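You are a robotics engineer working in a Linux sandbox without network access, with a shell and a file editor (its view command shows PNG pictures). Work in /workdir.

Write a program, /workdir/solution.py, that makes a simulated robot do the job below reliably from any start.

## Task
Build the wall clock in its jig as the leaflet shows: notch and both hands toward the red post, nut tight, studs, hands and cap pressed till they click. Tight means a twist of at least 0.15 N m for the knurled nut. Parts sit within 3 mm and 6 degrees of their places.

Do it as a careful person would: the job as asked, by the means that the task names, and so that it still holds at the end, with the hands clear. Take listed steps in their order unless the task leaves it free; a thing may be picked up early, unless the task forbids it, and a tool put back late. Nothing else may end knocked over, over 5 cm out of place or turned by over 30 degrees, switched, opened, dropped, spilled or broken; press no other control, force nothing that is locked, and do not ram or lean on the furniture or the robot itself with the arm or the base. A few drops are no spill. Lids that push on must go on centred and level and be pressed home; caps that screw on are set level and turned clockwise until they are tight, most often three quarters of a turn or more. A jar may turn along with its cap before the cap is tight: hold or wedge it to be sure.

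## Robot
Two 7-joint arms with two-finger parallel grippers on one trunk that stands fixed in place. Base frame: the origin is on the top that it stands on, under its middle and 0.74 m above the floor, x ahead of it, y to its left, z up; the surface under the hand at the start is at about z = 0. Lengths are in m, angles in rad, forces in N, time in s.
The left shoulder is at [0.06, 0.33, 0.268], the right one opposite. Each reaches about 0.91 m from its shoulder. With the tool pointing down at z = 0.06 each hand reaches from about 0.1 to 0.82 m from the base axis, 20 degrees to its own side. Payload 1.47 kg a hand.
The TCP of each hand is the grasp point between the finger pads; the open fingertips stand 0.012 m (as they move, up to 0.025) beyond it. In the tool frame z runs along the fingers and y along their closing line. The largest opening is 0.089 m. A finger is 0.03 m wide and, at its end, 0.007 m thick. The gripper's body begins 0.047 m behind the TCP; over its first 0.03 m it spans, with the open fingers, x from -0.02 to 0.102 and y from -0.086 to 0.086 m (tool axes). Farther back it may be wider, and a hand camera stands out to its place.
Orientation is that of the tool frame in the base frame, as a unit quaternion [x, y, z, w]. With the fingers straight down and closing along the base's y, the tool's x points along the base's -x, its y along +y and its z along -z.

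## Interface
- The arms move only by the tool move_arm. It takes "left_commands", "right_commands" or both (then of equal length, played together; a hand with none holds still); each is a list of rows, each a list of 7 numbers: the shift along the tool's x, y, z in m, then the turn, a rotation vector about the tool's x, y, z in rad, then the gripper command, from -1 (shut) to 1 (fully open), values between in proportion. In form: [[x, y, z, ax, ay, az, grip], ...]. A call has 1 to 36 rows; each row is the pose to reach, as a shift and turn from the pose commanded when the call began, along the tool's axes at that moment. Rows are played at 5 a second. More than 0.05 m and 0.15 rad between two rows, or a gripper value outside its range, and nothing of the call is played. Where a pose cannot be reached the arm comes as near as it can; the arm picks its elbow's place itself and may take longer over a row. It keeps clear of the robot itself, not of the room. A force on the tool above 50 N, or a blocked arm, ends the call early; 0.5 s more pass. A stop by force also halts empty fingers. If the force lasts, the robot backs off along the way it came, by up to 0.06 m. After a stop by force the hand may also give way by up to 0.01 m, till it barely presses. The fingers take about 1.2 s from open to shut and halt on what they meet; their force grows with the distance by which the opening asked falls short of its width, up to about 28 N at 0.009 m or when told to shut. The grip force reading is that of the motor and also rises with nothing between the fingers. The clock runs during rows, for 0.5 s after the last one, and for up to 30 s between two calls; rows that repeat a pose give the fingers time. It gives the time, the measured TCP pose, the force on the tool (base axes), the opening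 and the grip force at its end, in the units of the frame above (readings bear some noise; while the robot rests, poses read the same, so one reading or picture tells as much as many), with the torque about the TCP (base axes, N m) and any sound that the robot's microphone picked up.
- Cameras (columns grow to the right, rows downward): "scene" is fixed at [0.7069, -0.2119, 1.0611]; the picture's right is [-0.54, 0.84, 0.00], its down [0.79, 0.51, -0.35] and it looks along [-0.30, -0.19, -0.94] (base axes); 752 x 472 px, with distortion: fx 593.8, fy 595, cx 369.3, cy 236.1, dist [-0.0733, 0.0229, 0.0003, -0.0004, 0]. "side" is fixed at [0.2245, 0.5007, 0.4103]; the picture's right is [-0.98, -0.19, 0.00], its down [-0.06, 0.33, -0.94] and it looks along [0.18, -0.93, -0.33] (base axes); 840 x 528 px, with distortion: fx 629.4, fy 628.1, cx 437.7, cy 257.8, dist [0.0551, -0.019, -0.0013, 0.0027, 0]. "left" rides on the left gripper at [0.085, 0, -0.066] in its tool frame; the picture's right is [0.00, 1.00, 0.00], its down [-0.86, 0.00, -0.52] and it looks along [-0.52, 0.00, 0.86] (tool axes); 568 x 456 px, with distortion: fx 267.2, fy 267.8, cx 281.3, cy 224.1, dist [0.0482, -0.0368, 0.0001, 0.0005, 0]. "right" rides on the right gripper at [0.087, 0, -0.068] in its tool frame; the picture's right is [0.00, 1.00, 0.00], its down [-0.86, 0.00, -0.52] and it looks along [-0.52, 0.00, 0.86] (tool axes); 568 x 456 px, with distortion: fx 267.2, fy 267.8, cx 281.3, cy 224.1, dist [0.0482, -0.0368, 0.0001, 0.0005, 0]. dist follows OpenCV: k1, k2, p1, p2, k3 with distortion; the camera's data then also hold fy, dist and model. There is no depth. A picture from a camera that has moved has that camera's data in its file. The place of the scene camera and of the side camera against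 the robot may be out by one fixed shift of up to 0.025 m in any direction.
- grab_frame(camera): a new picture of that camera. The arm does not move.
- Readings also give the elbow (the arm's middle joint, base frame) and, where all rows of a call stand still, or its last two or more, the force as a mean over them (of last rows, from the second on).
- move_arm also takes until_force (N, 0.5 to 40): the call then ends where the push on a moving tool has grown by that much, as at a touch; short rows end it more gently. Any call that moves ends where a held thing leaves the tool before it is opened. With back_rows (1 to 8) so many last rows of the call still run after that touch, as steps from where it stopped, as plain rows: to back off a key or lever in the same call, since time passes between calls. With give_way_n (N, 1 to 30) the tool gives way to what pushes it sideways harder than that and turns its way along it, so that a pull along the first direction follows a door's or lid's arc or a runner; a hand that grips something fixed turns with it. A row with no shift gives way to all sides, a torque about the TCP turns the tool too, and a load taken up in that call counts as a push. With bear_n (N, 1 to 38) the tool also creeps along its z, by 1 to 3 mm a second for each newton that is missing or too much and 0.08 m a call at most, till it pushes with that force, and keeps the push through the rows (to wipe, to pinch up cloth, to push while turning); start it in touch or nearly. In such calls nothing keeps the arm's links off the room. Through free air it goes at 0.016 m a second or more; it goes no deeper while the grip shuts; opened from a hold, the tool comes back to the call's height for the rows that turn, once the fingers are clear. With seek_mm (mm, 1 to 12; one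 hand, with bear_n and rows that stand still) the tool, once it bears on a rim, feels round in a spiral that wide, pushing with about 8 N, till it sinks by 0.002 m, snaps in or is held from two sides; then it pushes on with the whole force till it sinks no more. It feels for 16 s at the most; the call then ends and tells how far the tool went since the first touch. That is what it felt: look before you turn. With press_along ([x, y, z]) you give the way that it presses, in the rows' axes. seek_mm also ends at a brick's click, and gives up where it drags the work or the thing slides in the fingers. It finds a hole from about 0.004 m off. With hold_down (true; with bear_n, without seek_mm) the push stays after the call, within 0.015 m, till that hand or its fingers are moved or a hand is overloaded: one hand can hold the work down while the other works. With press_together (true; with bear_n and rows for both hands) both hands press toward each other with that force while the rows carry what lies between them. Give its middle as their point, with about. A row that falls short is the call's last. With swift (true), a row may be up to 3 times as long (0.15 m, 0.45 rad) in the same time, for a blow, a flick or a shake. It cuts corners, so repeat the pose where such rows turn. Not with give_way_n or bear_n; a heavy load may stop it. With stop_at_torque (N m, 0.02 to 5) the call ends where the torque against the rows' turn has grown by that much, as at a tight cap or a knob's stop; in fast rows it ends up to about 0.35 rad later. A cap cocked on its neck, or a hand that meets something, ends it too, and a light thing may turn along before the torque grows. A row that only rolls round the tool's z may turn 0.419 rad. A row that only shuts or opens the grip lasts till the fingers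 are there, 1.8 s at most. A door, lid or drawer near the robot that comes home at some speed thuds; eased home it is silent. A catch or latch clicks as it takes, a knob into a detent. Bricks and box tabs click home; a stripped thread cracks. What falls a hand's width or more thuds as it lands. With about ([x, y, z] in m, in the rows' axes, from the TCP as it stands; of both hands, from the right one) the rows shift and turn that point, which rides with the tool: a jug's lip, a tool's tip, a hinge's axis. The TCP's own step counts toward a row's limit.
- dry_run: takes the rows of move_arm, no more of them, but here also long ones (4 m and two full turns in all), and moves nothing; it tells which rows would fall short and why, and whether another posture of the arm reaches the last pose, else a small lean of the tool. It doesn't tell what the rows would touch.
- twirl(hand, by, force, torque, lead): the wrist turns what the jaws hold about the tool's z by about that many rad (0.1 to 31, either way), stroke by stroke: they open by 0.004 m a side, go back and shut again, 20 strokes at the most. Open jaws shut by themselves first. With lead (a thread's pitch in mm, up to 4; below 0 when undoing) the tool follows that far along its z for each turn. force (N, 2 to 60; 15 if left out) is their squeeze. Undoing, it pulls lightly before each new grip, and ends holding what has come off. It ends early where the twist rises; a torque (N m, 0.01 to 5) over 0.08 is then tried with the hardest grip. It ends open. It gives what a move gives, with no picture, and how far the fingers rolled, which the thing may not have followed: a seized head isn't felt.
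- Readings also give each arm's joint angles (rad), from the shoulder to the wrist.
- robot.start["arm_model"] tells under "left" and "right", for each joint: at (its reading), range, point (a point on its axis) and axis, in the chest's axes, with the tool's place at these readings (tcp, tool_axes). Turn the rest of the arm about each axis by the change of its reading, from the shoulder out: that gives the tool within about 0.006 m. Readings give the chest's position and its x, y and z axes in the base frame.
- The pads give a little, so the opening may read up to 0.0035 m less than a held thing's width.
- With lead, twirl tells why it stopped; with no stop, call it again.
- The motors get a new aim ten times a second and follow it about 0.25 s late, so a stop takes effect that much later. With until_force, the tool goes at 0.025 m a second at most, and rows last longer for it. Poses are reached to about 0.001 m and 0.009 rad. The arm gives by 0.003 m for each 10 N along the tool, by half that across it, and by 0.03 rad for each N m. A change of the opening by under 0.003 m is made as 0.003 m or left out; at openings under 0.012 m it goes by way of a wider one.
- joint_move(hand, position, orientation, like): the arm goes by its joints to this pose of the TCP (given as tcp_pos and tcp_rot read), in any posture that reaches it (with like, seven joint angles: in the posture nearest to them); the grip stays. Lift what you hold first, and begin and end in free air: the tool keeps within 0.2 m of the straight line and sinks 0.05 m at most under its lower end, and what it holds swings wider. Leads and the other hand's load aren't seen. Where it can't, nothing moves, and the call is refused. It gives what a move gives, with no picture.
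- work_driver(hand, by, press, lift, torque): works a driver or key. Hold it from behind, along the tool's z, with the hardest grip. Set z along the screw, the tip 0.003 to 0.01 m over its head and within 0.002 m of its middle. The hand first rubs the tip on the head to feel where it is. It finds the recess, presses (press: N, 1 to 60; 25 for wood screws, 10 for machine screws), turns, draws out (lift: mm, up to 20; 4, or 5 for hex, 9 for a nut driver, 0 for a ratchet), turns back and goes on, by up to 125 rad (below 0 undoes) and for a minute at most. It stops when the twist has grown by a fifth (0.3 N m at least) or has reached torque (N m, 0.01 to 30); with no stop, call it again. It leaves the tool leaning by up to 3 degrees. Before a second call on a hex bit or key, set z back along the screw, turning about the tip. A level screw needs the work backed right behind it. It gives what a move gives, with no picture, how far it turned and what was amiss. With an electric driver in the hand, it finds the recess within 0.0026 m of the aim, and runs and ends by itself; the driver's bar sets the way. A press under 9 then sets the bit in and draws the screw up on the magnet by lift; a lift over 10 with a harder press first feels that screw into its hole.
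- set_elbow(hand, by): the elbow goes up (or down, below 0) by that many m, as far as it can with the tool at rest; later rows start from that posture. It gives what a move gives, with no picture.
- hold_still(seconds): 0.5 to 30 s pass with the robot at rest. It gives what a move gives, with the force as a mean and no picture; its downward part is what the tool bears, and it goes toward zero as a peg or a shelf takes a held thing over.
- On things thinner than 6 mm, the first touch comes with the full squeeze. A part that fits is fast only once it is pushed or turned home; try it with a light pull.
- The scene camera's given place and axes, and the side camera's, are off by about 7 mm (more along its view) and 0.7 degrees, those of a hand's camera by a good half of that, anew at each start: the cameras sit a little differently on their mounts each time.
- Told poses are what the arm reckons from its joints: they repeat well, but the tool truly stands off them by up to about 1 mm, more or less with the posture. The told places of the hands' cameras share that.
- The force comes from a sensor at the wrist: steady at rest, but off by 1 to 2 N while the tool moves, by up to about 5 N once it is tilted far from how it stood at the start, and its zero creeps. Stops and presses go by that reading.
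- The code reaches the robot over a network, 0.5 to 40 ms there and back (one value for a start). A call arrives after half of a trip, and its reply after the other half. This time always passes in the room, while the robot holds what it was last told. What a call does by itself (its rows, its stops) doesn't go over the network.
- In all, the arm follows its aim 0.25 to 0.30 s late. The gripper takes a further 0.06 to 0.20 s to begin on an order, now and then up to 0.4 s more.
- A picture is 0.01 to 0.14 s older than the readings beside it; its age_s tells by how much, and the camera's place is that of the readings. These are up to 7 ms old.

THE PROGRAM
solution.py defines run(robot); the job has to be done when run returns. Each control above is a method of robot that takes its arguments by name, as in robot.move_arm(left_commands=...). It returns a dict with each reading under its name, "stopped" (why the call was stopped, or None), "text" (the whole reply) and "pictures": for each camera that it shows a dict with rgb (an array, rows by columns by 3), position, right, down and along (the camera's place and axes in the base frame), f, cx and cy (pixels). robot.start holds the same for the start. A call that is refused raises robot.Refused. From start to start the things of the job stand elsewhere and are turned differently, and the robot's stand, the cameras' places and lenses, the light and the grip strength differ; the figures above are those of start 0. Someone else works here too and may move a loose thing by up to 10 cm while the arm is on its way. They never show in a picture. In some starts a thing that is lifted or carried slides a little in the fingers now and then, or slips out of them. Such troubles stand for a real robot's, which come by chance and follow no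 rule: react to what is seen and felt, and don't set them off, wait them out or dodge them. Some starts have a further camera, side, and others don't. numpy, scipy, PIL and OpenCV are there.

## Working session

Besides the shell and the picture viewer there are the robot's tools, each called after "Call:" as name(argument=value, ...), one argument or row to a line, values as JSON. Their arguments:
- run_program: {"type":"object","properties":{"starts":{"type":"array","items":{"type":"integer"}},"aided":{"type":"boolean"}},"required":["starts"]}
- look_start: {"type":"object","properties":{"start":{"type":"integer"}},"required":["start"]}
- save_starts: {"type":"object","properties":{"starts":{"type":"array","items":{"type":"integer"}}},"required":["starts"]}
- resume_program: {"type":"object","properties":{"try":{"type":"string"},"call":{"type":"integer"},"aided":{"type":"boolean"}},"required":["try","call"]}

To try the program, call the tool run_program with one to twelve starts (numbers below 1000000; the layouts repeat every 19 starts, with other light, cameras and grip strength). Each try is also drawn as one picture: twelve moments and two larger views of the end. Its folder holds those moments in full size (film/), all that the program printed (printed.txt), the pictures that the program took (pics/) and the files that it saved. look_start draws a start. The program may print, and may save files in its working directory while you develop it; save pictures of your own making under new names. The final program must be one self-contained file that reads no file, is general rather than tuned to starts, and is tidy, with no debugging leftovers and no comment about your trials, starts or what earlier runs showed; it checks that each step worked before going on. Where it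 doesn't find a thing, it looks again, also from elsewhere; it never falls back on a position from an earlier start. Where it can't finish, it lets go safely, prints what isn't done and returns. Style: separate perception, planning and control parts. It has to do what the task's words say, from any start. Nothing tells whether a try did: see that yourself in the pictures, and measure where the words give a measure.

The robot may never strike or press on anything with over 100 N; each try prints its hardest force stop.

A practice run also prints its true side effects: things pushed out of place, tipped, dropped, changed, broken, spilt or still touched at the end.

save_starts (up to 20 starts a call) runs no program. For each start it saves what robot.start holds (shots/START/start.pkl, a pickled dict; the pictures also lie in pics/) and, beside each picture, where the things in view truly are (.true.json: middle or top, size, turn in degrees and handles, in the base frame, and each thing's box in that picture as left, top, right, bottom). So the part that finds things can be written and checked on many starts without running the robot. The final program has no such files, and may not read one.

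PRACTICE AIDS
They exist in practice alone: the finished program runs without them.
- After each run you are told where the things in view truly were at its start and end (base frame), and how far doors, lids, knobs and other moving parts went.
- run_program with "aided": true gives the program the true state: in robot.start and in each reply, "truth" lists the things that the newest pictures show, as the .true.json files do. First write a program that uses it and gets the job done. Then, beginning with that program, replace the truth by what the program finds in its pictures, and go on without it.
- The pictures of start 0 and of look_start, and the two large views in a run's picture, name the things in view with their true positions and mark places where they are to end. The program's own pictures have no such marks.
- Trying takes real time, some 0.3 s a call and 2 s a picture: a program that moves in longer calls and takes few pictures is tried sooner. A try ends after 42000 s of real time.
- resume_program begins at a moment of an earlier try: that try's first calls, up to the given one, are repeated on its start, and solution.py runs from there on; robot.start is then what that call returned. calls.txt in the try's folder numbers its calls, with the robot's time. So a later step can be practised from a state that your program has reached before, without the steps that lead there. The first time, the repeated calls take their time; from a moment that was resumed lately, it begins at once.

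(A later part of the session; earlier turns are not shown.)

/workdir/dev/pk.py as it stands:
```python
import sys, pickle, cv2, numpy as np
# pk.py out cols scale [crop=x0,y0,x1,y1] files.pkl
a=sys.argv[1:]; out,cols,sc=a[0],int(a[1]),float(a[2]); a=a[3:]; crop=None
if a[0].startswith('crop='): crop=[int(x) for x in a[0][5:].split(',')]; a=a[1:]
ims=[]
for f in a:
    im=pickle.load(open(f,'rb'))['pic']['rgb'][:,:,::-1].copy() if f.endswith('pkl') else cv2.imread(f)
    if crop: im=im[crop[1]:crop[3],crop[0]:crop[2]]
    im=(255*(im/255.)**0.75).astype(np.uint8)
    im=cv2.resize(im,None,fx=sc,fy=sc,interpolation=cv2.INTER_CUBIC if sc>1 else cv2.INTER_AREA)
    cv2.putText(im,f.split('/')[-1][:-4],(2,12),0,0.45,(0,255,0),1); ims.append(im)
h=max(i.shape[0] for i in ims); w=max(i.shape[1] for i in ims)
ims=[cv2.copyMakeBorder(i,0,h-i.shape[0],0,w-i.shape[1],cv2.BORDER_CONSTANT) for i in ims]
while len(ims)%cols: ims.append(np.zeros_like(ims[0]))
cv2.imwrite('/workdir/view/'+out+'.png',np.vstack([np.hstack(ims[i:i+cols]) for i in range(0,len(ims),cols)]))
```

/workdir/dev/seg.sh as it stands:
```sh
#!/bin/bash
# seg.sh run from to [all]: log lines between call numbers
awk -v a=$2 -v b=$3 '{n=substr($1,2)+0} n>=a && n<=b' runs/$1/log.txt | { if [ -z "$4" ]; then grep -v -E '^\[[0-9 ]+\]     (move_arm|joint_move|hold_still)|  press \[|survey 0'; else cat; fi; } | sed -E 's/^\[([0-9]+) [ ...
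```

```bash
cd /workdir && for r in "1081 1089" "1335 1344" "1466 1476" "1569 1573"; do W=170 bash dev/seg.sh 064_start254 $r all | grep -v "RAISED\|TROUBLE\|match\|fits"| sed "s/, 'press_along.*}//"; done; grep -A1 "^\[1118.*stray" runs/064_start254/log.txt | cut -c1-200;  python3 dev/pk.py a 2 1.3 runs/064_start254/{1081,1118,1335,1497}_enter_part.pkl
```

```text
1081 stray minute hand [ 46.86 -111.82 23.08] [-0.103 0.128 -0.986] 0.930 0.925 1.03
1081 TRUTH long minute hand tool [-1.1 1.6 0.3] jig [-1.8 0.7 -0. ] yaw 180 tilt 171 171 [0.004, 0.025]
1082 move_arm p [370.4 239.3 115.3] F [ 0.7 -0.1 -1.4] w 0.0 
1083 joint_move p [422.6 177.8 102.2] F [ 0.6 -0.4 -1.2] w 0.0 
1084 joint_move p [421.9 178.2 62. ] F [ 0.5 -0.4 -1. ] w 0.0 
1085 DRAG minute hand 60 [ 57.94 -15.59 0. ] lean 17.188
1086 move_arm p [422.6 177.7 52.5] F [ 0.4 -0.5 -1.3] w 0.0 
1087 move_arm {'until_force': 2.5} p [423.4 178.1 40.3] OFF [-1.91 -0.48 -3.55] 0.005 F [ 1.4 -0.9 -0.6] w 0.0 stopped in row 15 (left hand): touch
1088 move_arm {'bear_n': 2 p [452.9 126.5 28.4] OFF [ 3.02 0.08 11.52] 0.002 F [-0.7 1.6 2.6] w 0.0 
1089 move_arm {'until_force': 8} p [452.6 126.2 46.9] F [ 0.8 -0.2 -1.4] w 0.0 
1335 stray minute hand [ 3.09 -90.32 4.93] [0.025 0.194 0.980] 0.798 0.65 -0.8
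1335 TRUTH long minute hand tool [-2.6 -0.2 1.2] jig [-1.9 2. -0.7] yaw -6 tilt 34 11 [-0.001, 0.026]
1336 move_arm p [387.6 207.9 144.4] F [ 0.8 -0.9 -1.3] w 0.0 
1336 no path False
1336 no path False
1337 joint_move p [545.4 27.6 318.5] F [ 1.1 -0.7 -1.6] w 0.0 
1338 joint_move p [379.2 200.7 339.4] F [ 1.2 -0.6 -1.4] w 0.0 
1339 joint_move p [379.1 201.7 59.2] F [ 1. -0.9 -1.8] w 0.0 
1340 DRAG minute hand 12 [59.48 -7.89 0. ] lean 65.890
1341 move_arm p [379.3 201.1 50. ] F [ 1.1 -0.8 -1.5] w 0.0 
1342 move_arm {'until_force': 2.5} p [379.4 201.1 40.5] OFF [ 6.1 0.32 -2.53] 0.003 F [ 1.1 -1.3 -0.5] w 0.0 stopped in row 13 (left hand): touch
1343 move_arm {'bear_n': 2 p [416.2 153.8 30.8] OFF [-8.61 0.3 4.5 ] 0.002 F [ 1. -0.6 -1.5] w 0.0 
1344 move_arm {'until_force': 8} p [416. 153.9 51.1] F [ 1. -0.9 -1.7] w 0.0 
1466 stray minute hand [ 5.2 -78.7 5.67] [ 0.006 0.050 -0.998] 0.975 0.575 -1.67
1466 TRUTH long minute hand tool [-0.2 -0.5 -3. ] jig [0.4 0.4 3. ] yaw 0 tilt 0 177 [0.0, 0.007]
1467 move_arm p [413.5 197. 157.1] F [ 1.1 -0.5 -1. ] w 30.1 
1468 move_arm p [413.7 197. 156.9] F [ 1.1 -0.5 -1. ] w 0.0 
1468 no path False
1468 no path False
1468 no path False
1468 no path False
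1469 joint_move p [385.2 7.4 103.9] F [ 1.1 -0.8 -1.1] w 0.0 
1470 joint_move p [364.6 29.5 95.6] F [ 0.9 -0.8 -0.7] w 0.0 
1471 joint_move p [393.3 211.6 52.4] F [ 1. -0.5 -1.2] w 0.0 
1472 DRAG minute hand 4 [60. -0.06 0. ] lean 51.566
1473 move_arm p [393.1 211.3 42.5] F [ 0.9 -0.7 -1. ] w 0.0 
1474 move_arm {'until_force': 2.5} p [393.3 211.9 31.5] OFF [ 3.97 -0.08 -2.6 ] 0.001 F [ 1. -0.6 -0.7] w 0.0 stopped in row 14 (left hand): touch
1475 move_arm {'bear_n': 2 p [435.5 168.8 27.4] OFF [-3.34 0.24 2.39] 0.004 F [-0.8 -0.3 2. ] w 0.0 
1476 move_arm {'until_force': 8} p [435.4 168.8 46.1] F [ 1. -0.7 -1.2] w 0.0 
1569 DRAG minute hand 5 [60. -0.06 0. ] lean 51.566
1570 move_arm p [392.8 211.4 41.6] F [ 1. -1. -1.1] w 0.0 
1571 move_arm {'until_force': 2.5} p [393. 211.6 31.5] OFF [ 4.66 -0.11 -3.24] 0.004 F [ 1.6 -0.8 -0.6] w 0.0 stopped in row 13 (left hand): touch
1572 move_arm {'bear_n': 2 p [435. 169.7 27.4] OFF [-2.94 -0.78 2.89] 0.001 F [-0.9 0.3 2.6] w 0.0 
1573 move_arm {'until_force': 8} p [435.7 169.3 45.9] OFF [-1.04 0.78 1.1 ] 0.002 F [ 1.1 -0.9 -1.4] w 0.0 
[1118 1704 170] stray minute hand [  48.83 -111.44   15.91] [-0.0965 -0.2265  0.9692] 0.8474025974025974 1.0 0.2
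[1118 1704 170]     TRUTH long minute hand minus expected: tool [-1.1  1.   2.8] jig [-1.4  0.1 -2.8] yaw -179 tilt 170 14 [0.003, 0.025]
```

View /workdir/view/a.png

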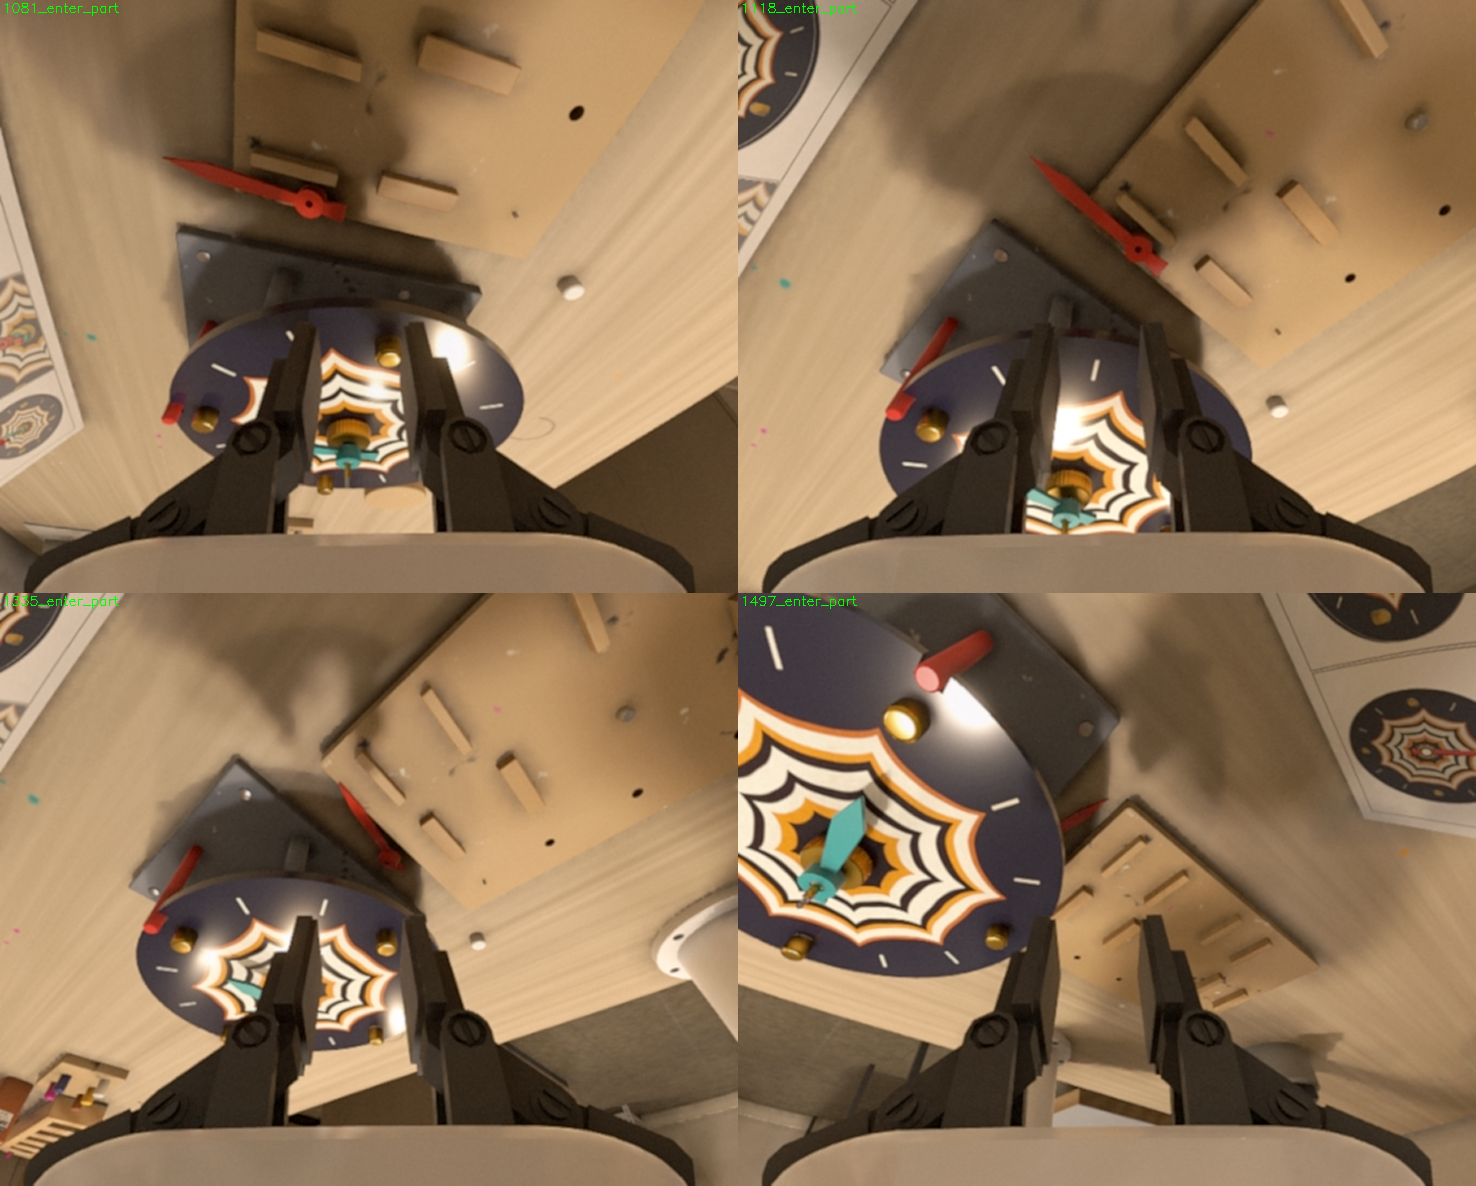

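```bash
cd /workdir && ls && ls src dev | head -200 && wc -l src/*.py
```

```text
dev
pics
runs
shots
solution.py
src
start0
view
dev:
B0.pkl
aid.py
aid2.py
build.py
cal.pkl
cam.py
dr.sh
dv.py
e1.py
e10.py
e11.py
e12.py
e13.py
e14.py
e15.py
e16.py
e17.py
e18.py
e19.py
e2.py
e20.py
e3.py
e30.py
e31.py
e32.py
e33.py
e34.py
e35.py
e36.py
e37.py
e38.py
e4.py
e5.py
e6.py
e7.py
e8.py
e9.py
ed.py
fake.py
final_1.py
final_2.py
final_3.py
frompng.py
good_042.py
lg.sh
lib0.py
lint.py
log.txt
mont.py
mounts.pkl
mounts2.pkl
off.py
p1.py
p10.py
p11.py
p12.py
p13.py
p14.py
p15.py
p16.py
p17.py
p18.py
p19.py
p2.py
p26.py
p27.py
p28.py
p29.py
p3.py
p30.py
p31.py
p32.py
p33.py
p34.py
p35.py
p36.py
p37.py
p38.py
p39.py
p4.py
p40.py
p41.py
p5.py
p6.py
p7.py
p8.py
p9.py
pk.py
r.py
seg.sh
sol.py
src_042.tgz
src_final1.tgz
src_p36.tgz
src_pre27.tgz
strict.py
sum.sh
summ.py
t1.py
t10.py
t11.py
t12.py
t13.py
t14.py
t15.py
t16.py
t17.py
t18.py
t19.py
t2.py
t20.py
t21.py
t22.py
t23.py
t24.py
t25.py
t26.py
t27.py
t3.py
t30.py
t31.py
t32.py
t33.py
t34.py
t35.py
t4.py
t40.py
t41.py
t42.py
t43.py
t44.py
t45.py
t46.py
t47.py
t48.py
t49.py
t5.py
t50.py
t51.py
t52.py
t53.py
t54.py
t55.py
t6.py
t7.py
t73.py
t74.py
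t75.py
t76.py
t77.py
t78.py
t79.py
t8.py
t80.py
t81.py
t82.py
t83.py
t84.py
t85.py
t86.py
t87.py
t88.py
t89.py
t9.py
t90.py
things.pkl
truth.py
wrap.py

src:
00_head.py
10_models.py
20_perception.py
22_silhouettes.py
24_search.py
30_planning.py
32_bench.py
34_grasps.py
40_control.py
45_rig.py
47_scout.py
50_job.py
60_debug.py
   174 src/00_head.py
   212 src/10_models.py
   344 src/20_perception.py
   202 src/22_silhouettes.py
   329 src/24_search.py
   226 src/30_planning.py
   204 src/32_bench.py
   297 src/34_grasps.py
   191 src/40_control.py
   310 src/45_rig.py
   282 src/47_scout.py
   663 src/50_job.py
    45 src/60_debug.py
  3479 total
```

```bash
cd /workdir && grep -n "def drag" -A48 src/45_rig.py && grep -n "def escapes" -B2 -A90 src/34_grasps.py
```

```text
236:    def drag(self, thing, pose, but=None):
237-        """Draws a part that the fingers cannot get round toward the open, and tells how it should then lie."""
238-        arm, solids = self.arm, self.bench.obstacles(but)
239-        ways, self.misses = drags(thing, pose, solids + arm.planner.no_hand_zone), []
240-        chains = [[shifted(tool, step) for step in (0.02 * Z, 0.002 * Z, shift + 0.002 * Z, shift + 0.02 * Z)] for _, tool, shift in ways]
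241-        arm.set_opening(0)
242-        _, tool, shift = ways[self.reach(chains, f"the {thing.name}", margin=0.0, bias=[way[0] for way in ways], solids=solids)]
243-        log('DRAG', thing.name, len(ways), mm(shift @ self.bench.jig[:3, :3]), 'lean', np.degrees(np.arccos(-tool[2, 2])))  #DBG
244-        arm.settle(shifted(tool, 0.01 * Z), 0.005 * Z, 0.0005)
245-        if arm.touch(-0.016 * Z, 2.5):
246-            arm.shift(shift, stride=0.003, **arm.bearing_down(2))
247-        arm.shift(0.02 * Z, until_force=8)
248-        return shifted(pose, shift)
249-
250-    def let_go(self):
251-        """The last resort: lowers the load onto whatever lies below it and opens the fingers there."""
252-        self.arm.touch(-lowest_corner(self.arm.aim) * Z, stride=0.005)
253-        self.release()
254-        self.arm.move(self.arm.aim @ make_pose(-0.04 * Z))
255-
256-    # Fitting
257-
258-    def insert(self, seat, search, start, force=2.5, doubt=None, tries=9):
259-        """Lowers the load from the height `start` to its seat, trying offsets until it has passed all barriers.
260-
261-        With `doubt` the tool feels round for the hole, unless the load is through by that much already."""
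262-        arm, offset = self.arm, np.zeros(3)
263-        for _ in range(tries):
264-            above = seat @ flat_pose(*offset, start - seat[2, 3])
265-            arm.settle(above @ inverse(self.load.held), 0.004 * Z, about=self.load.held[:3, 3])
266-            self.check_load()
267-            landed = inverse(seat) @ self.load_pose
268-            for _ in range(3):
269-                touched = arm.touch((seat[2, 3] - 0.002 - self.load_pose[2, 3]) * Z, force)
270-                height = self.load_pose[2, 3]
271-                near_seat = search.is_through(height) and height < seat[2, 3] + 0.008
272-                if not touched or search.explains(height) or near_seat:
273-                    break
274-            log('  insert', self.load.thing.name, 'offset', mm(landed[:2, 3]), round(np.degrees(yaw_of(landed)), 2), 'stop', mm(height), touched)  #DBG
275-            if doubt and not search.is_through(height + doubt):
276-                arm.seek()
277-                log('  seek', mm((inverse(seat) @ self.load_pose)[:2, 3]), mm(self.load_pose[2, 3]))  #DBG
278-            self.check_load()
279-            if search.is_through(self.load_pose[2, 3]) and np.linalg.norm((self.load_pose - seat)[:2, 3]) < 0.0065:
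280-                return
281-            if 'peek' in _LOG: _LOG['peek']('stopped')  #DBG
282-            offset = search.stopped((*landed[:2, 3], yaw_of(landed)), height)
283-            arm.shift((start - self.load_pose[2, 3]) * Z, stride=0.005)
284-        raise Trouble(f"the {self.load.thing.name} did not go on")
167-
168-
169:def escapes(thing, pose, solids):
170-    """The best shifts by which a part could slide toward more room without running into anything or rolling."""
171-    corners, shares = place(pose, thing.corners), np.linspace(0, 1, 8)[1:, None, None]
172-    rolls = isinstance(thing, Body) and abs(pose[2, 2]) < 0.7
173-    shifts = [length * heading(yaw) for length in (0.03, 0.06) for yaw in np.arange(48) * np.pi / 24]
174-    shifts = [shift for shift in shifts if distance_to(solids, corners + 0.003 * Z + shares * shift).min() > -0.001
175-              and not (rolls and abs(np.cross(shift, pose[:3, 2])[2]) > 0.006)]
176-    above = pose[:3, 3] + np.outer((0.02, 0.06), Z)
177-    return sorted(shifts, key=lambda shift: -distance_to(solids, above + shift).sum())[:10]
178-
179-
180-def drags(thing, pose, solids):
181-    """Ways to draw a part along under a corner of the shut fingers: (cost, tool pose, shift), the best first."""
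182-    solids = [solid for solid in solids if solid.distance(pose[:3, 3]) < 0.35]
183-    corners, balls, shifts, ways = place(pose, thing.corners), gripper_balls(0.0), escapes(thing, pose, solids), []
184-
185-    def clearance(tool, shift):
186-        return (distance_to(solids, place(tool, balls[:, :3]) + np.linspace(0.002 * Z, 0.002 * Z + shift, 7)[:, None]) - balls[:, 3]).min()
187-
188-    for x in [0.0] + [x for x, _ in thing.blade[-2:-1]]:
189-        point = place(pose, (x, 0, 0.001 if x else thing.height / 2))
190-        point[2] = corners[np.linalg.norm(corners - point, axis=1) < 0.014, 2].max()
191-        for yaw, lean, side in itertools.product(np.arange(24) * np.pi / 12, (0.3, 0.6, 0.9, 1.15), (-1, 1)):
192-            tool = fingers_at(point, yaw, side * lean, side * FINGER_HALF_WIDTH)
193-            if clearance(tool, 0.02 * Z) > 0.001:
194-                rooms = [clearance(tool, shift) for shift in shifts]
195-                ways += [(0.2 * rank + lean + 500 * max(0.003 - room, 0), tool, shifts[rank]) for rank, room in enumerate(rooms) if room > 0.001][:1]
196-    return sorted(ways, key=lambda way: way[0])[:60]
197-
198-
199-def setting_down(thing, held):
200-    """The best two ways (cost, tool pose) to set a part down at the origin so that it comes to rest rightly."""
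201-    options = []
202-    for lean in np.arange(-23, 17) * 0.05:
203-        tool = hand_down(np.zeros(3), 0.0, lean)
204-        tool = shifted(tool, -place(tool @ held, thing.middle))
205-        underside, tilt = thing.underside(tool @ held), np.arccos(np.clip((tool @ held)[2, 2], -1, 1))
206-        floor = min(underside, lowest_corner(tool))
207-        if thing is STUD_BODY:
208-            tilt = max(abs(np.pi / 2 - tilt) - 0.45 * (abs(held[2, 2]) > 0.8), 0)
209-        elif thing not in (CAP_BODY, HOUR, MINUTE):
210-            tilt = min(tilt, np.pi - tilt)
211-        options.append((6 * tilt + 150 * (underside - floor) + 0.1 * abs(lean), shifted(tool, -floor * Z)))
212-    return sorted(options, key=lambda option: option[0])[:2]
213-
214-
215-def righting_costs(grasps, thing, pose):
216-    """For each grasp of a part that lies at the pose, how hard it would be to set it down the right way."""
217-    return np.array([setting_down(thing, squared(inverse(grasp.tool) @ pose))[0][0] for grasp in grasps])
218-
219-
220-@dataclass
221-class Pinch:
222-    """A way to take the face by its rim: at an angle from the notch, with the tool's y up (1) or down (-1)."""
223-    angle: float
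224-    side: int
225-
226-    OPENING, DEPTH, PITCH, TILT, CARRY = 0.018, 0.016, np.radians(22), np.radians(8), 0.122
227-
228-    def tool(self, face, pitch=0.0, depth=DEPTH):
229-        out, up = heading(self.angle), self.side * Z
230-        rim = out * FACE_RADIUS - FACE_THICKNESS / 2 * Z
231-        flat = make_pose(rim + out * (TIP - depth), np.array([np.cross(out, up), up, -out]).T)
232-        return face @ turned(flat, rim, pitch * np.cross(out, Z))
233-
234-    def scoop(self, face, share):
235-        """The stand is too low for a level hand, so the hand comes in pitched and tips the face up to meet it."""
236-        out = heading(self.angle)
237-        tipped = face @ turned(np.eye(4), -out * STAND_RADIUS - FACE_THICKNESS * Z, share * self.TILT * np.cross(out, Z))
238-        return self.tool(tipped, (1 - share) * self.PITCH)
239-
240-    def chain(self, face, seat):
241-        """From before the face on its stand to behind the face on its seat."""
242-        lifted, over = (shifted(pose, (self.CARRY - pose[2, 3]) * Z) for pose in (face, seat))
243-        halfway = flat_pose(*(lifted + over)[:2, 3] / 2, yaw_of(lifted + over), self.CARRY)
244-        return [self.tool(face, self.PITCH, -0.015), self.scoop(face, 0), self.scoop(face, 1),
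245-                self.tool(lifted), self.tool(halfway), *self.ending(seat)]
246-
247-    def ending(self, seat):
248-        """Over the seat, on it, and drawn back from it."""
249-        face = shifted(seat, FACE_THICKNESS * Z)
250-        return [self.tool(shifted(face, (self.CARRY - face[2, 3]) * Z)), self.tool(face), self.tool(face, depth=-0.008)]
251-
252-
253-def notch_hook(face, turn, height, side, flip, lean):
254-    """The tool pose that has one finger of the jaws, open by 0.05, in the notch of a face turned on its stand."""
255-    upright = hand_down((0.1095, side * 0.0285, fingertip(0.05) + height), flip)
256-    leaning = turned(upright, (0.0945, 0, height), lean * Y)
257-    return face @ flat_pose(0, 0, turn) @ flat_pose(0.007 * max(-lean, 0), 0) @ leaning
258-
259-
```

```bash
cd /workdir && cat src/40_control.py
```

```text
# ======================================================================================================================
# Control
# ======================================================================================================================

class Arm:
    """Moves one arm and keeps its latest readings."""

    HARDEST_PRESS = 45

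    def __init__(self, robot, side):
        self.robot, self.side = robot, side
        self.reply = robot.start
        self.kinematics = Kinematics(robot.start, side)
        self.planner = Planner(self.kinematics)
        self.aim = self.pose
        self.grip = self.grip_for(self.opening)
        self.snaps = 0  # how many have been heard
        self.lost_load = False

    @property
    def pose(self):
        return make_pose(self.reading("tcp_pos"), Rotation.from_quat(self.reading("tcp_rot")).as_matrix())

    @property
    def posture(self):
        return self.reading("joint angles")

    @property
    def opening(self):
        return float(self.reading("gripper_width"))

    @property
    def asked_opening(self):
        return (self.grip + 1) / 2 * FULL_OPENING

    @property
    def wrench(self):
        return np.r_[self.reading("wrist_force"), self.reading("wrist_torque")]

    def reading(self, name):
        return np.array(self.reply[f"{self.side}_{name}"], float)

    @staticmethod
    def grip_for(opening):
        return float(np.clip(2 * opening / FULL_OPENING - 1, -1, 1))

    def call(self, control, aim, **arguments):
        """Runs a control and keeps track of the commanded pose, from which the next rows count."""
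        _LOG['calls'] += 1  #DBG
        self.reply = getattr(self.robot, control)(**arguments)
        _LOG['t'] = self.reply['t']  #DBG
        self.snaps += "snap" in str(self.reply.get("heard"))
        self.lost_load |= "left the tool" in str(self.reply["stopped"])
        miss = np.eye(4) if aim is None else inverse(aim) @ self.pose
        off_course = np.linalg.norm(miss[:3, 3]) > 0.0016 or np.linalg.norm(turn_of(miss)) > 0.02
        self.aim = self.pose if aim is None or off_course else aim
        log('   ', control, {k: v for k, v in arguments.items() if 'commands' not in k and k not in ('position', 'orientation', 'like', 'hand')} or '', 'p', mm(self.pose[:3, 3]), 'OFF %s %.3f' % (mm(miss[:3, 3]), np.linalg.norm(turn_of(miss))) if off_course else '', 'F', self.wrench[:3], 'w', mm(self.opening), ' | '.join(l for l in self.reply['text'].split('\n') if not l.startswith(('t:', 'left_', 'right_', 'chest')) and 'joints allow' not in l))  #DBG
        if 'hook' in _LOG: _LOG['hook'](self)  #DBG
        return self.reply

    def rows(self, poses):
        steps = inverse(self.aim) @ np.array(poses)
        return {f"{self.side}_commands": [[*map(float, step[:3, 3]), *map(float, turn_of(step)), self.grip] for step in steps]}

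    def play(self, poses, **options):
        """Passes the poses, one a row."""
        return self.call("move_arm", poses[-1], **self.rows(poses), **options)

    def can_pass(self, poses):
        """Whether the robot itself expects to get through these poses from where it stands."""
        _LOG['calls'] += 1  #DBG
        text = self.robot.dry_run(**self.rows(poses))["text"]
        if "would fall short" in text: log('DRY', text[text.find('would fall'):][:200])  #DBG
        return "would fall short" not in text

    def line(self, target, stride=0.03, swing=0.12, about=(0, 0, 0)):
        """Poses that lead from the commanded pose to the target while the tool's point `about` goes straight."""
        start, end = self.aim @ make_pose(about), target @ make_pose(about)
        step = inverse(start) @ end
        shift, turn = step[:3, 3], turn_of(step)
        count = int(np.ceil(max(np.linalg.norm(shift) / stride, np.linalg.norm(turn) / swing, 1)))
        count = max(min(count, 34), int(np.linalg.norm(shift) / 0.04) + 1, int(np.linalg.norm(turn) / 0.13) + 1)
        return [start @ make_pose(shift * share, turn * share) @ make_pose(-np.array(about))
                for share in np.arange(1, count + 1) / count]

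    def move(self, target, stride=0.03, swing=0.12, about=(0, 0, 0), rest=0, **options):
        """Goes straight to the target pose and tells whether it got there."""
        poses = self.line(target, stride, swing, about)
        reply = self.play(poses + poses[-1:] * rest, **options)
        return not reply["stopped"] and np.linalg.norm(self.pose[:3, 3] - target[:3, 3]) < 0.003

    def shift(self, shift, **options):
        return self.move(shifted(self.aim, shift), **options)

    def settle(self, target, away, tolerance=0.00025, about=(0, 0, 0)):
        """Comes up to the target from `away` again and again until the tool's point `about` lands squarely on it."""
        axis, wanted = unit(away), place(target, about)
        aim = target
        for attempt in range(8):
            self.play(self.line(shifted(aim, away)) + [aim, aim])
            miss = place(self.pose, about) - wanted
            across = miss - axis * (miss @ axis)
            if np.linalg.norm(across) < tolerance * (1 + attempt / 6) or self.lost_load:
                break
            aim = shifted(aim, -across * (0.8 if np.linalg.norm(across) > 0.0006 else 0.35))

    def touch(self, shift, force=3.0, stride=0.001):
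        """Feels along the shift and tells whether it met something."""
        target = shifted(self.aim, shift)
        start = self.aim
        touched = bool(self.play(self.line(target, stride), until_force=force)["stopped"])
        if touched:
            way = unit(shift)
            self.aim = shifted(start, way * ((self.pose[:3, 3] - start[:3, 3]) @ way))
        return touched

    def press(self, unloaded, depth, off_centre=0.0):
        """Bears down from a touch, step by step and without sideways load, until something snaps; then eases off.

        With `off_centre` the push is shared between the open fingers so that it acts that far along the tool's y."""
        start, snaps, load = self.aim, self.snaps, np.zeros(6)
        compliance = self.kinematics.compliance(self.posture)
        lever, hinge = start[:3, :3] @ (0, off_centre, fingertip(self.opening)), start[:3, 0]
        for _ in range(20):
            push = min(4.0, self.HARDEST_PRESS + 1 - load[2]) * Z - load[:3] * (0.7, 0.7, 0)
            imbalance = (load[3:] - np.cross(lever, load[:3])) @ hinge if off_centre else 0.0
            give = compliance @ np.r_[push, np.cross(lever, push) - imbalance * hinge]
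            aim = shifted(turned(self.aim, self.aim[:3, 3], -give[3:]), -give[:3])
            reply = self.play([aim] * 3)
            load = self.wrench - unloaded
            log('  press', load, mm(self.pose[:3, 3] - start[:3, 3]), self.snaps > snaps, 'at', mm((load[3:] - np.cross(lever, load[:3])) @ hinge / max(load[2], 1)), 'turn', np.degrees(turn_of(inverse(start) @ self.pose)).round(2))  #DBG
            if reply["stopped"]:
                break
            self.aim = aim
            if self.snaps > snaps or load[2] > self.HARDEST_PRESS or start[2, 3] - self.pose[2, 3] > depth:
                break
        self.move(start, stride=0.005, swing=0.01)

    def bearing_down(self, force):
        """The options of a move that keeps pushing straight down."""
        return {"bear_n": force, "press_along": [*map(float, -self.aim[2, :3])]}

    def seek(self):
        """Lets the tool feel round for a hole on whose rim its load stands."""
        self.play([self.aim] * 3, seek_mm=3, **self.bearing_down(5))
        self.aim = self.pose

    def set_opening(self, opening):
        self.grip = self.grip_for(opening)
        self.play([self.aim])

    def wait(self, seconds=0.6):
        self.call("hold_still", self.aim, seconds=seconds)

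    def follow(self, route, target):
        """Passes the postures of a route by joint moves and ends at the target pose; a refused leg is halved."""
        stops = []
        for first, last in zip(route, route[1:]):
            ends = self.kinematics.forward(np.linspace(first, last, 5))[:, :3, 3]
            length = np.linalg.norm(np.diff(ends, axis=0), axis=1).sum()
            sag = min(ends[0, 2], ends[-1, 2]) - ends[:, 2].min()
            count = int(max(length / 0.4, np.abs(last - first)[:6].max() / 1.3, min(sag / 0.02, 2))) + 1
            stops += list(np.linspace(first, last, count + 1)[1:])
        for _ in range(len(stops) + 30):
            pose = self.kinematics.forward(stops[0])[0] if len(stops) > 1 else target
            try:
                self.call("joint_move", pose, hand=self.side, position=[*map(float, pose[:3, 3])],
                          orientation=[*map(float, Rotation.from_matrix(pose[:3, :3]).as_quat())],
                          like=[*map(float, stops[0])])
            except self.robot.Refused:
                log('refused', traceback.format_exc(0), self.posture, stops[0])  #DBG
                if np.abs(stops[0] - self.posture).max() < 0.15:
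                    return False
                stops.insert(0, (stops[0] + self.posture) / 2)
                continue
            stray = np.abs(self.posture - stops.pop(0)).max()
            if stray > 0.25: log('POSTURE differs', stray, self.posture)  #DBG
            if self.reply["stopped"] or (stops and stray > 0.6):
                return False
            if not stops:
                return True
        return False

    def picture(self, camera=None):
        camera = camera or self.side
        _LOG['calls'] += 1  #DBG
        self.grabbed = self.robot.grab_frame(camera=camera)  #DBG
        return self.grabbed["pictures"][camera]  #DBG
        return self.robot.grab_frame(camera=camera)["pictures"][camera]
```

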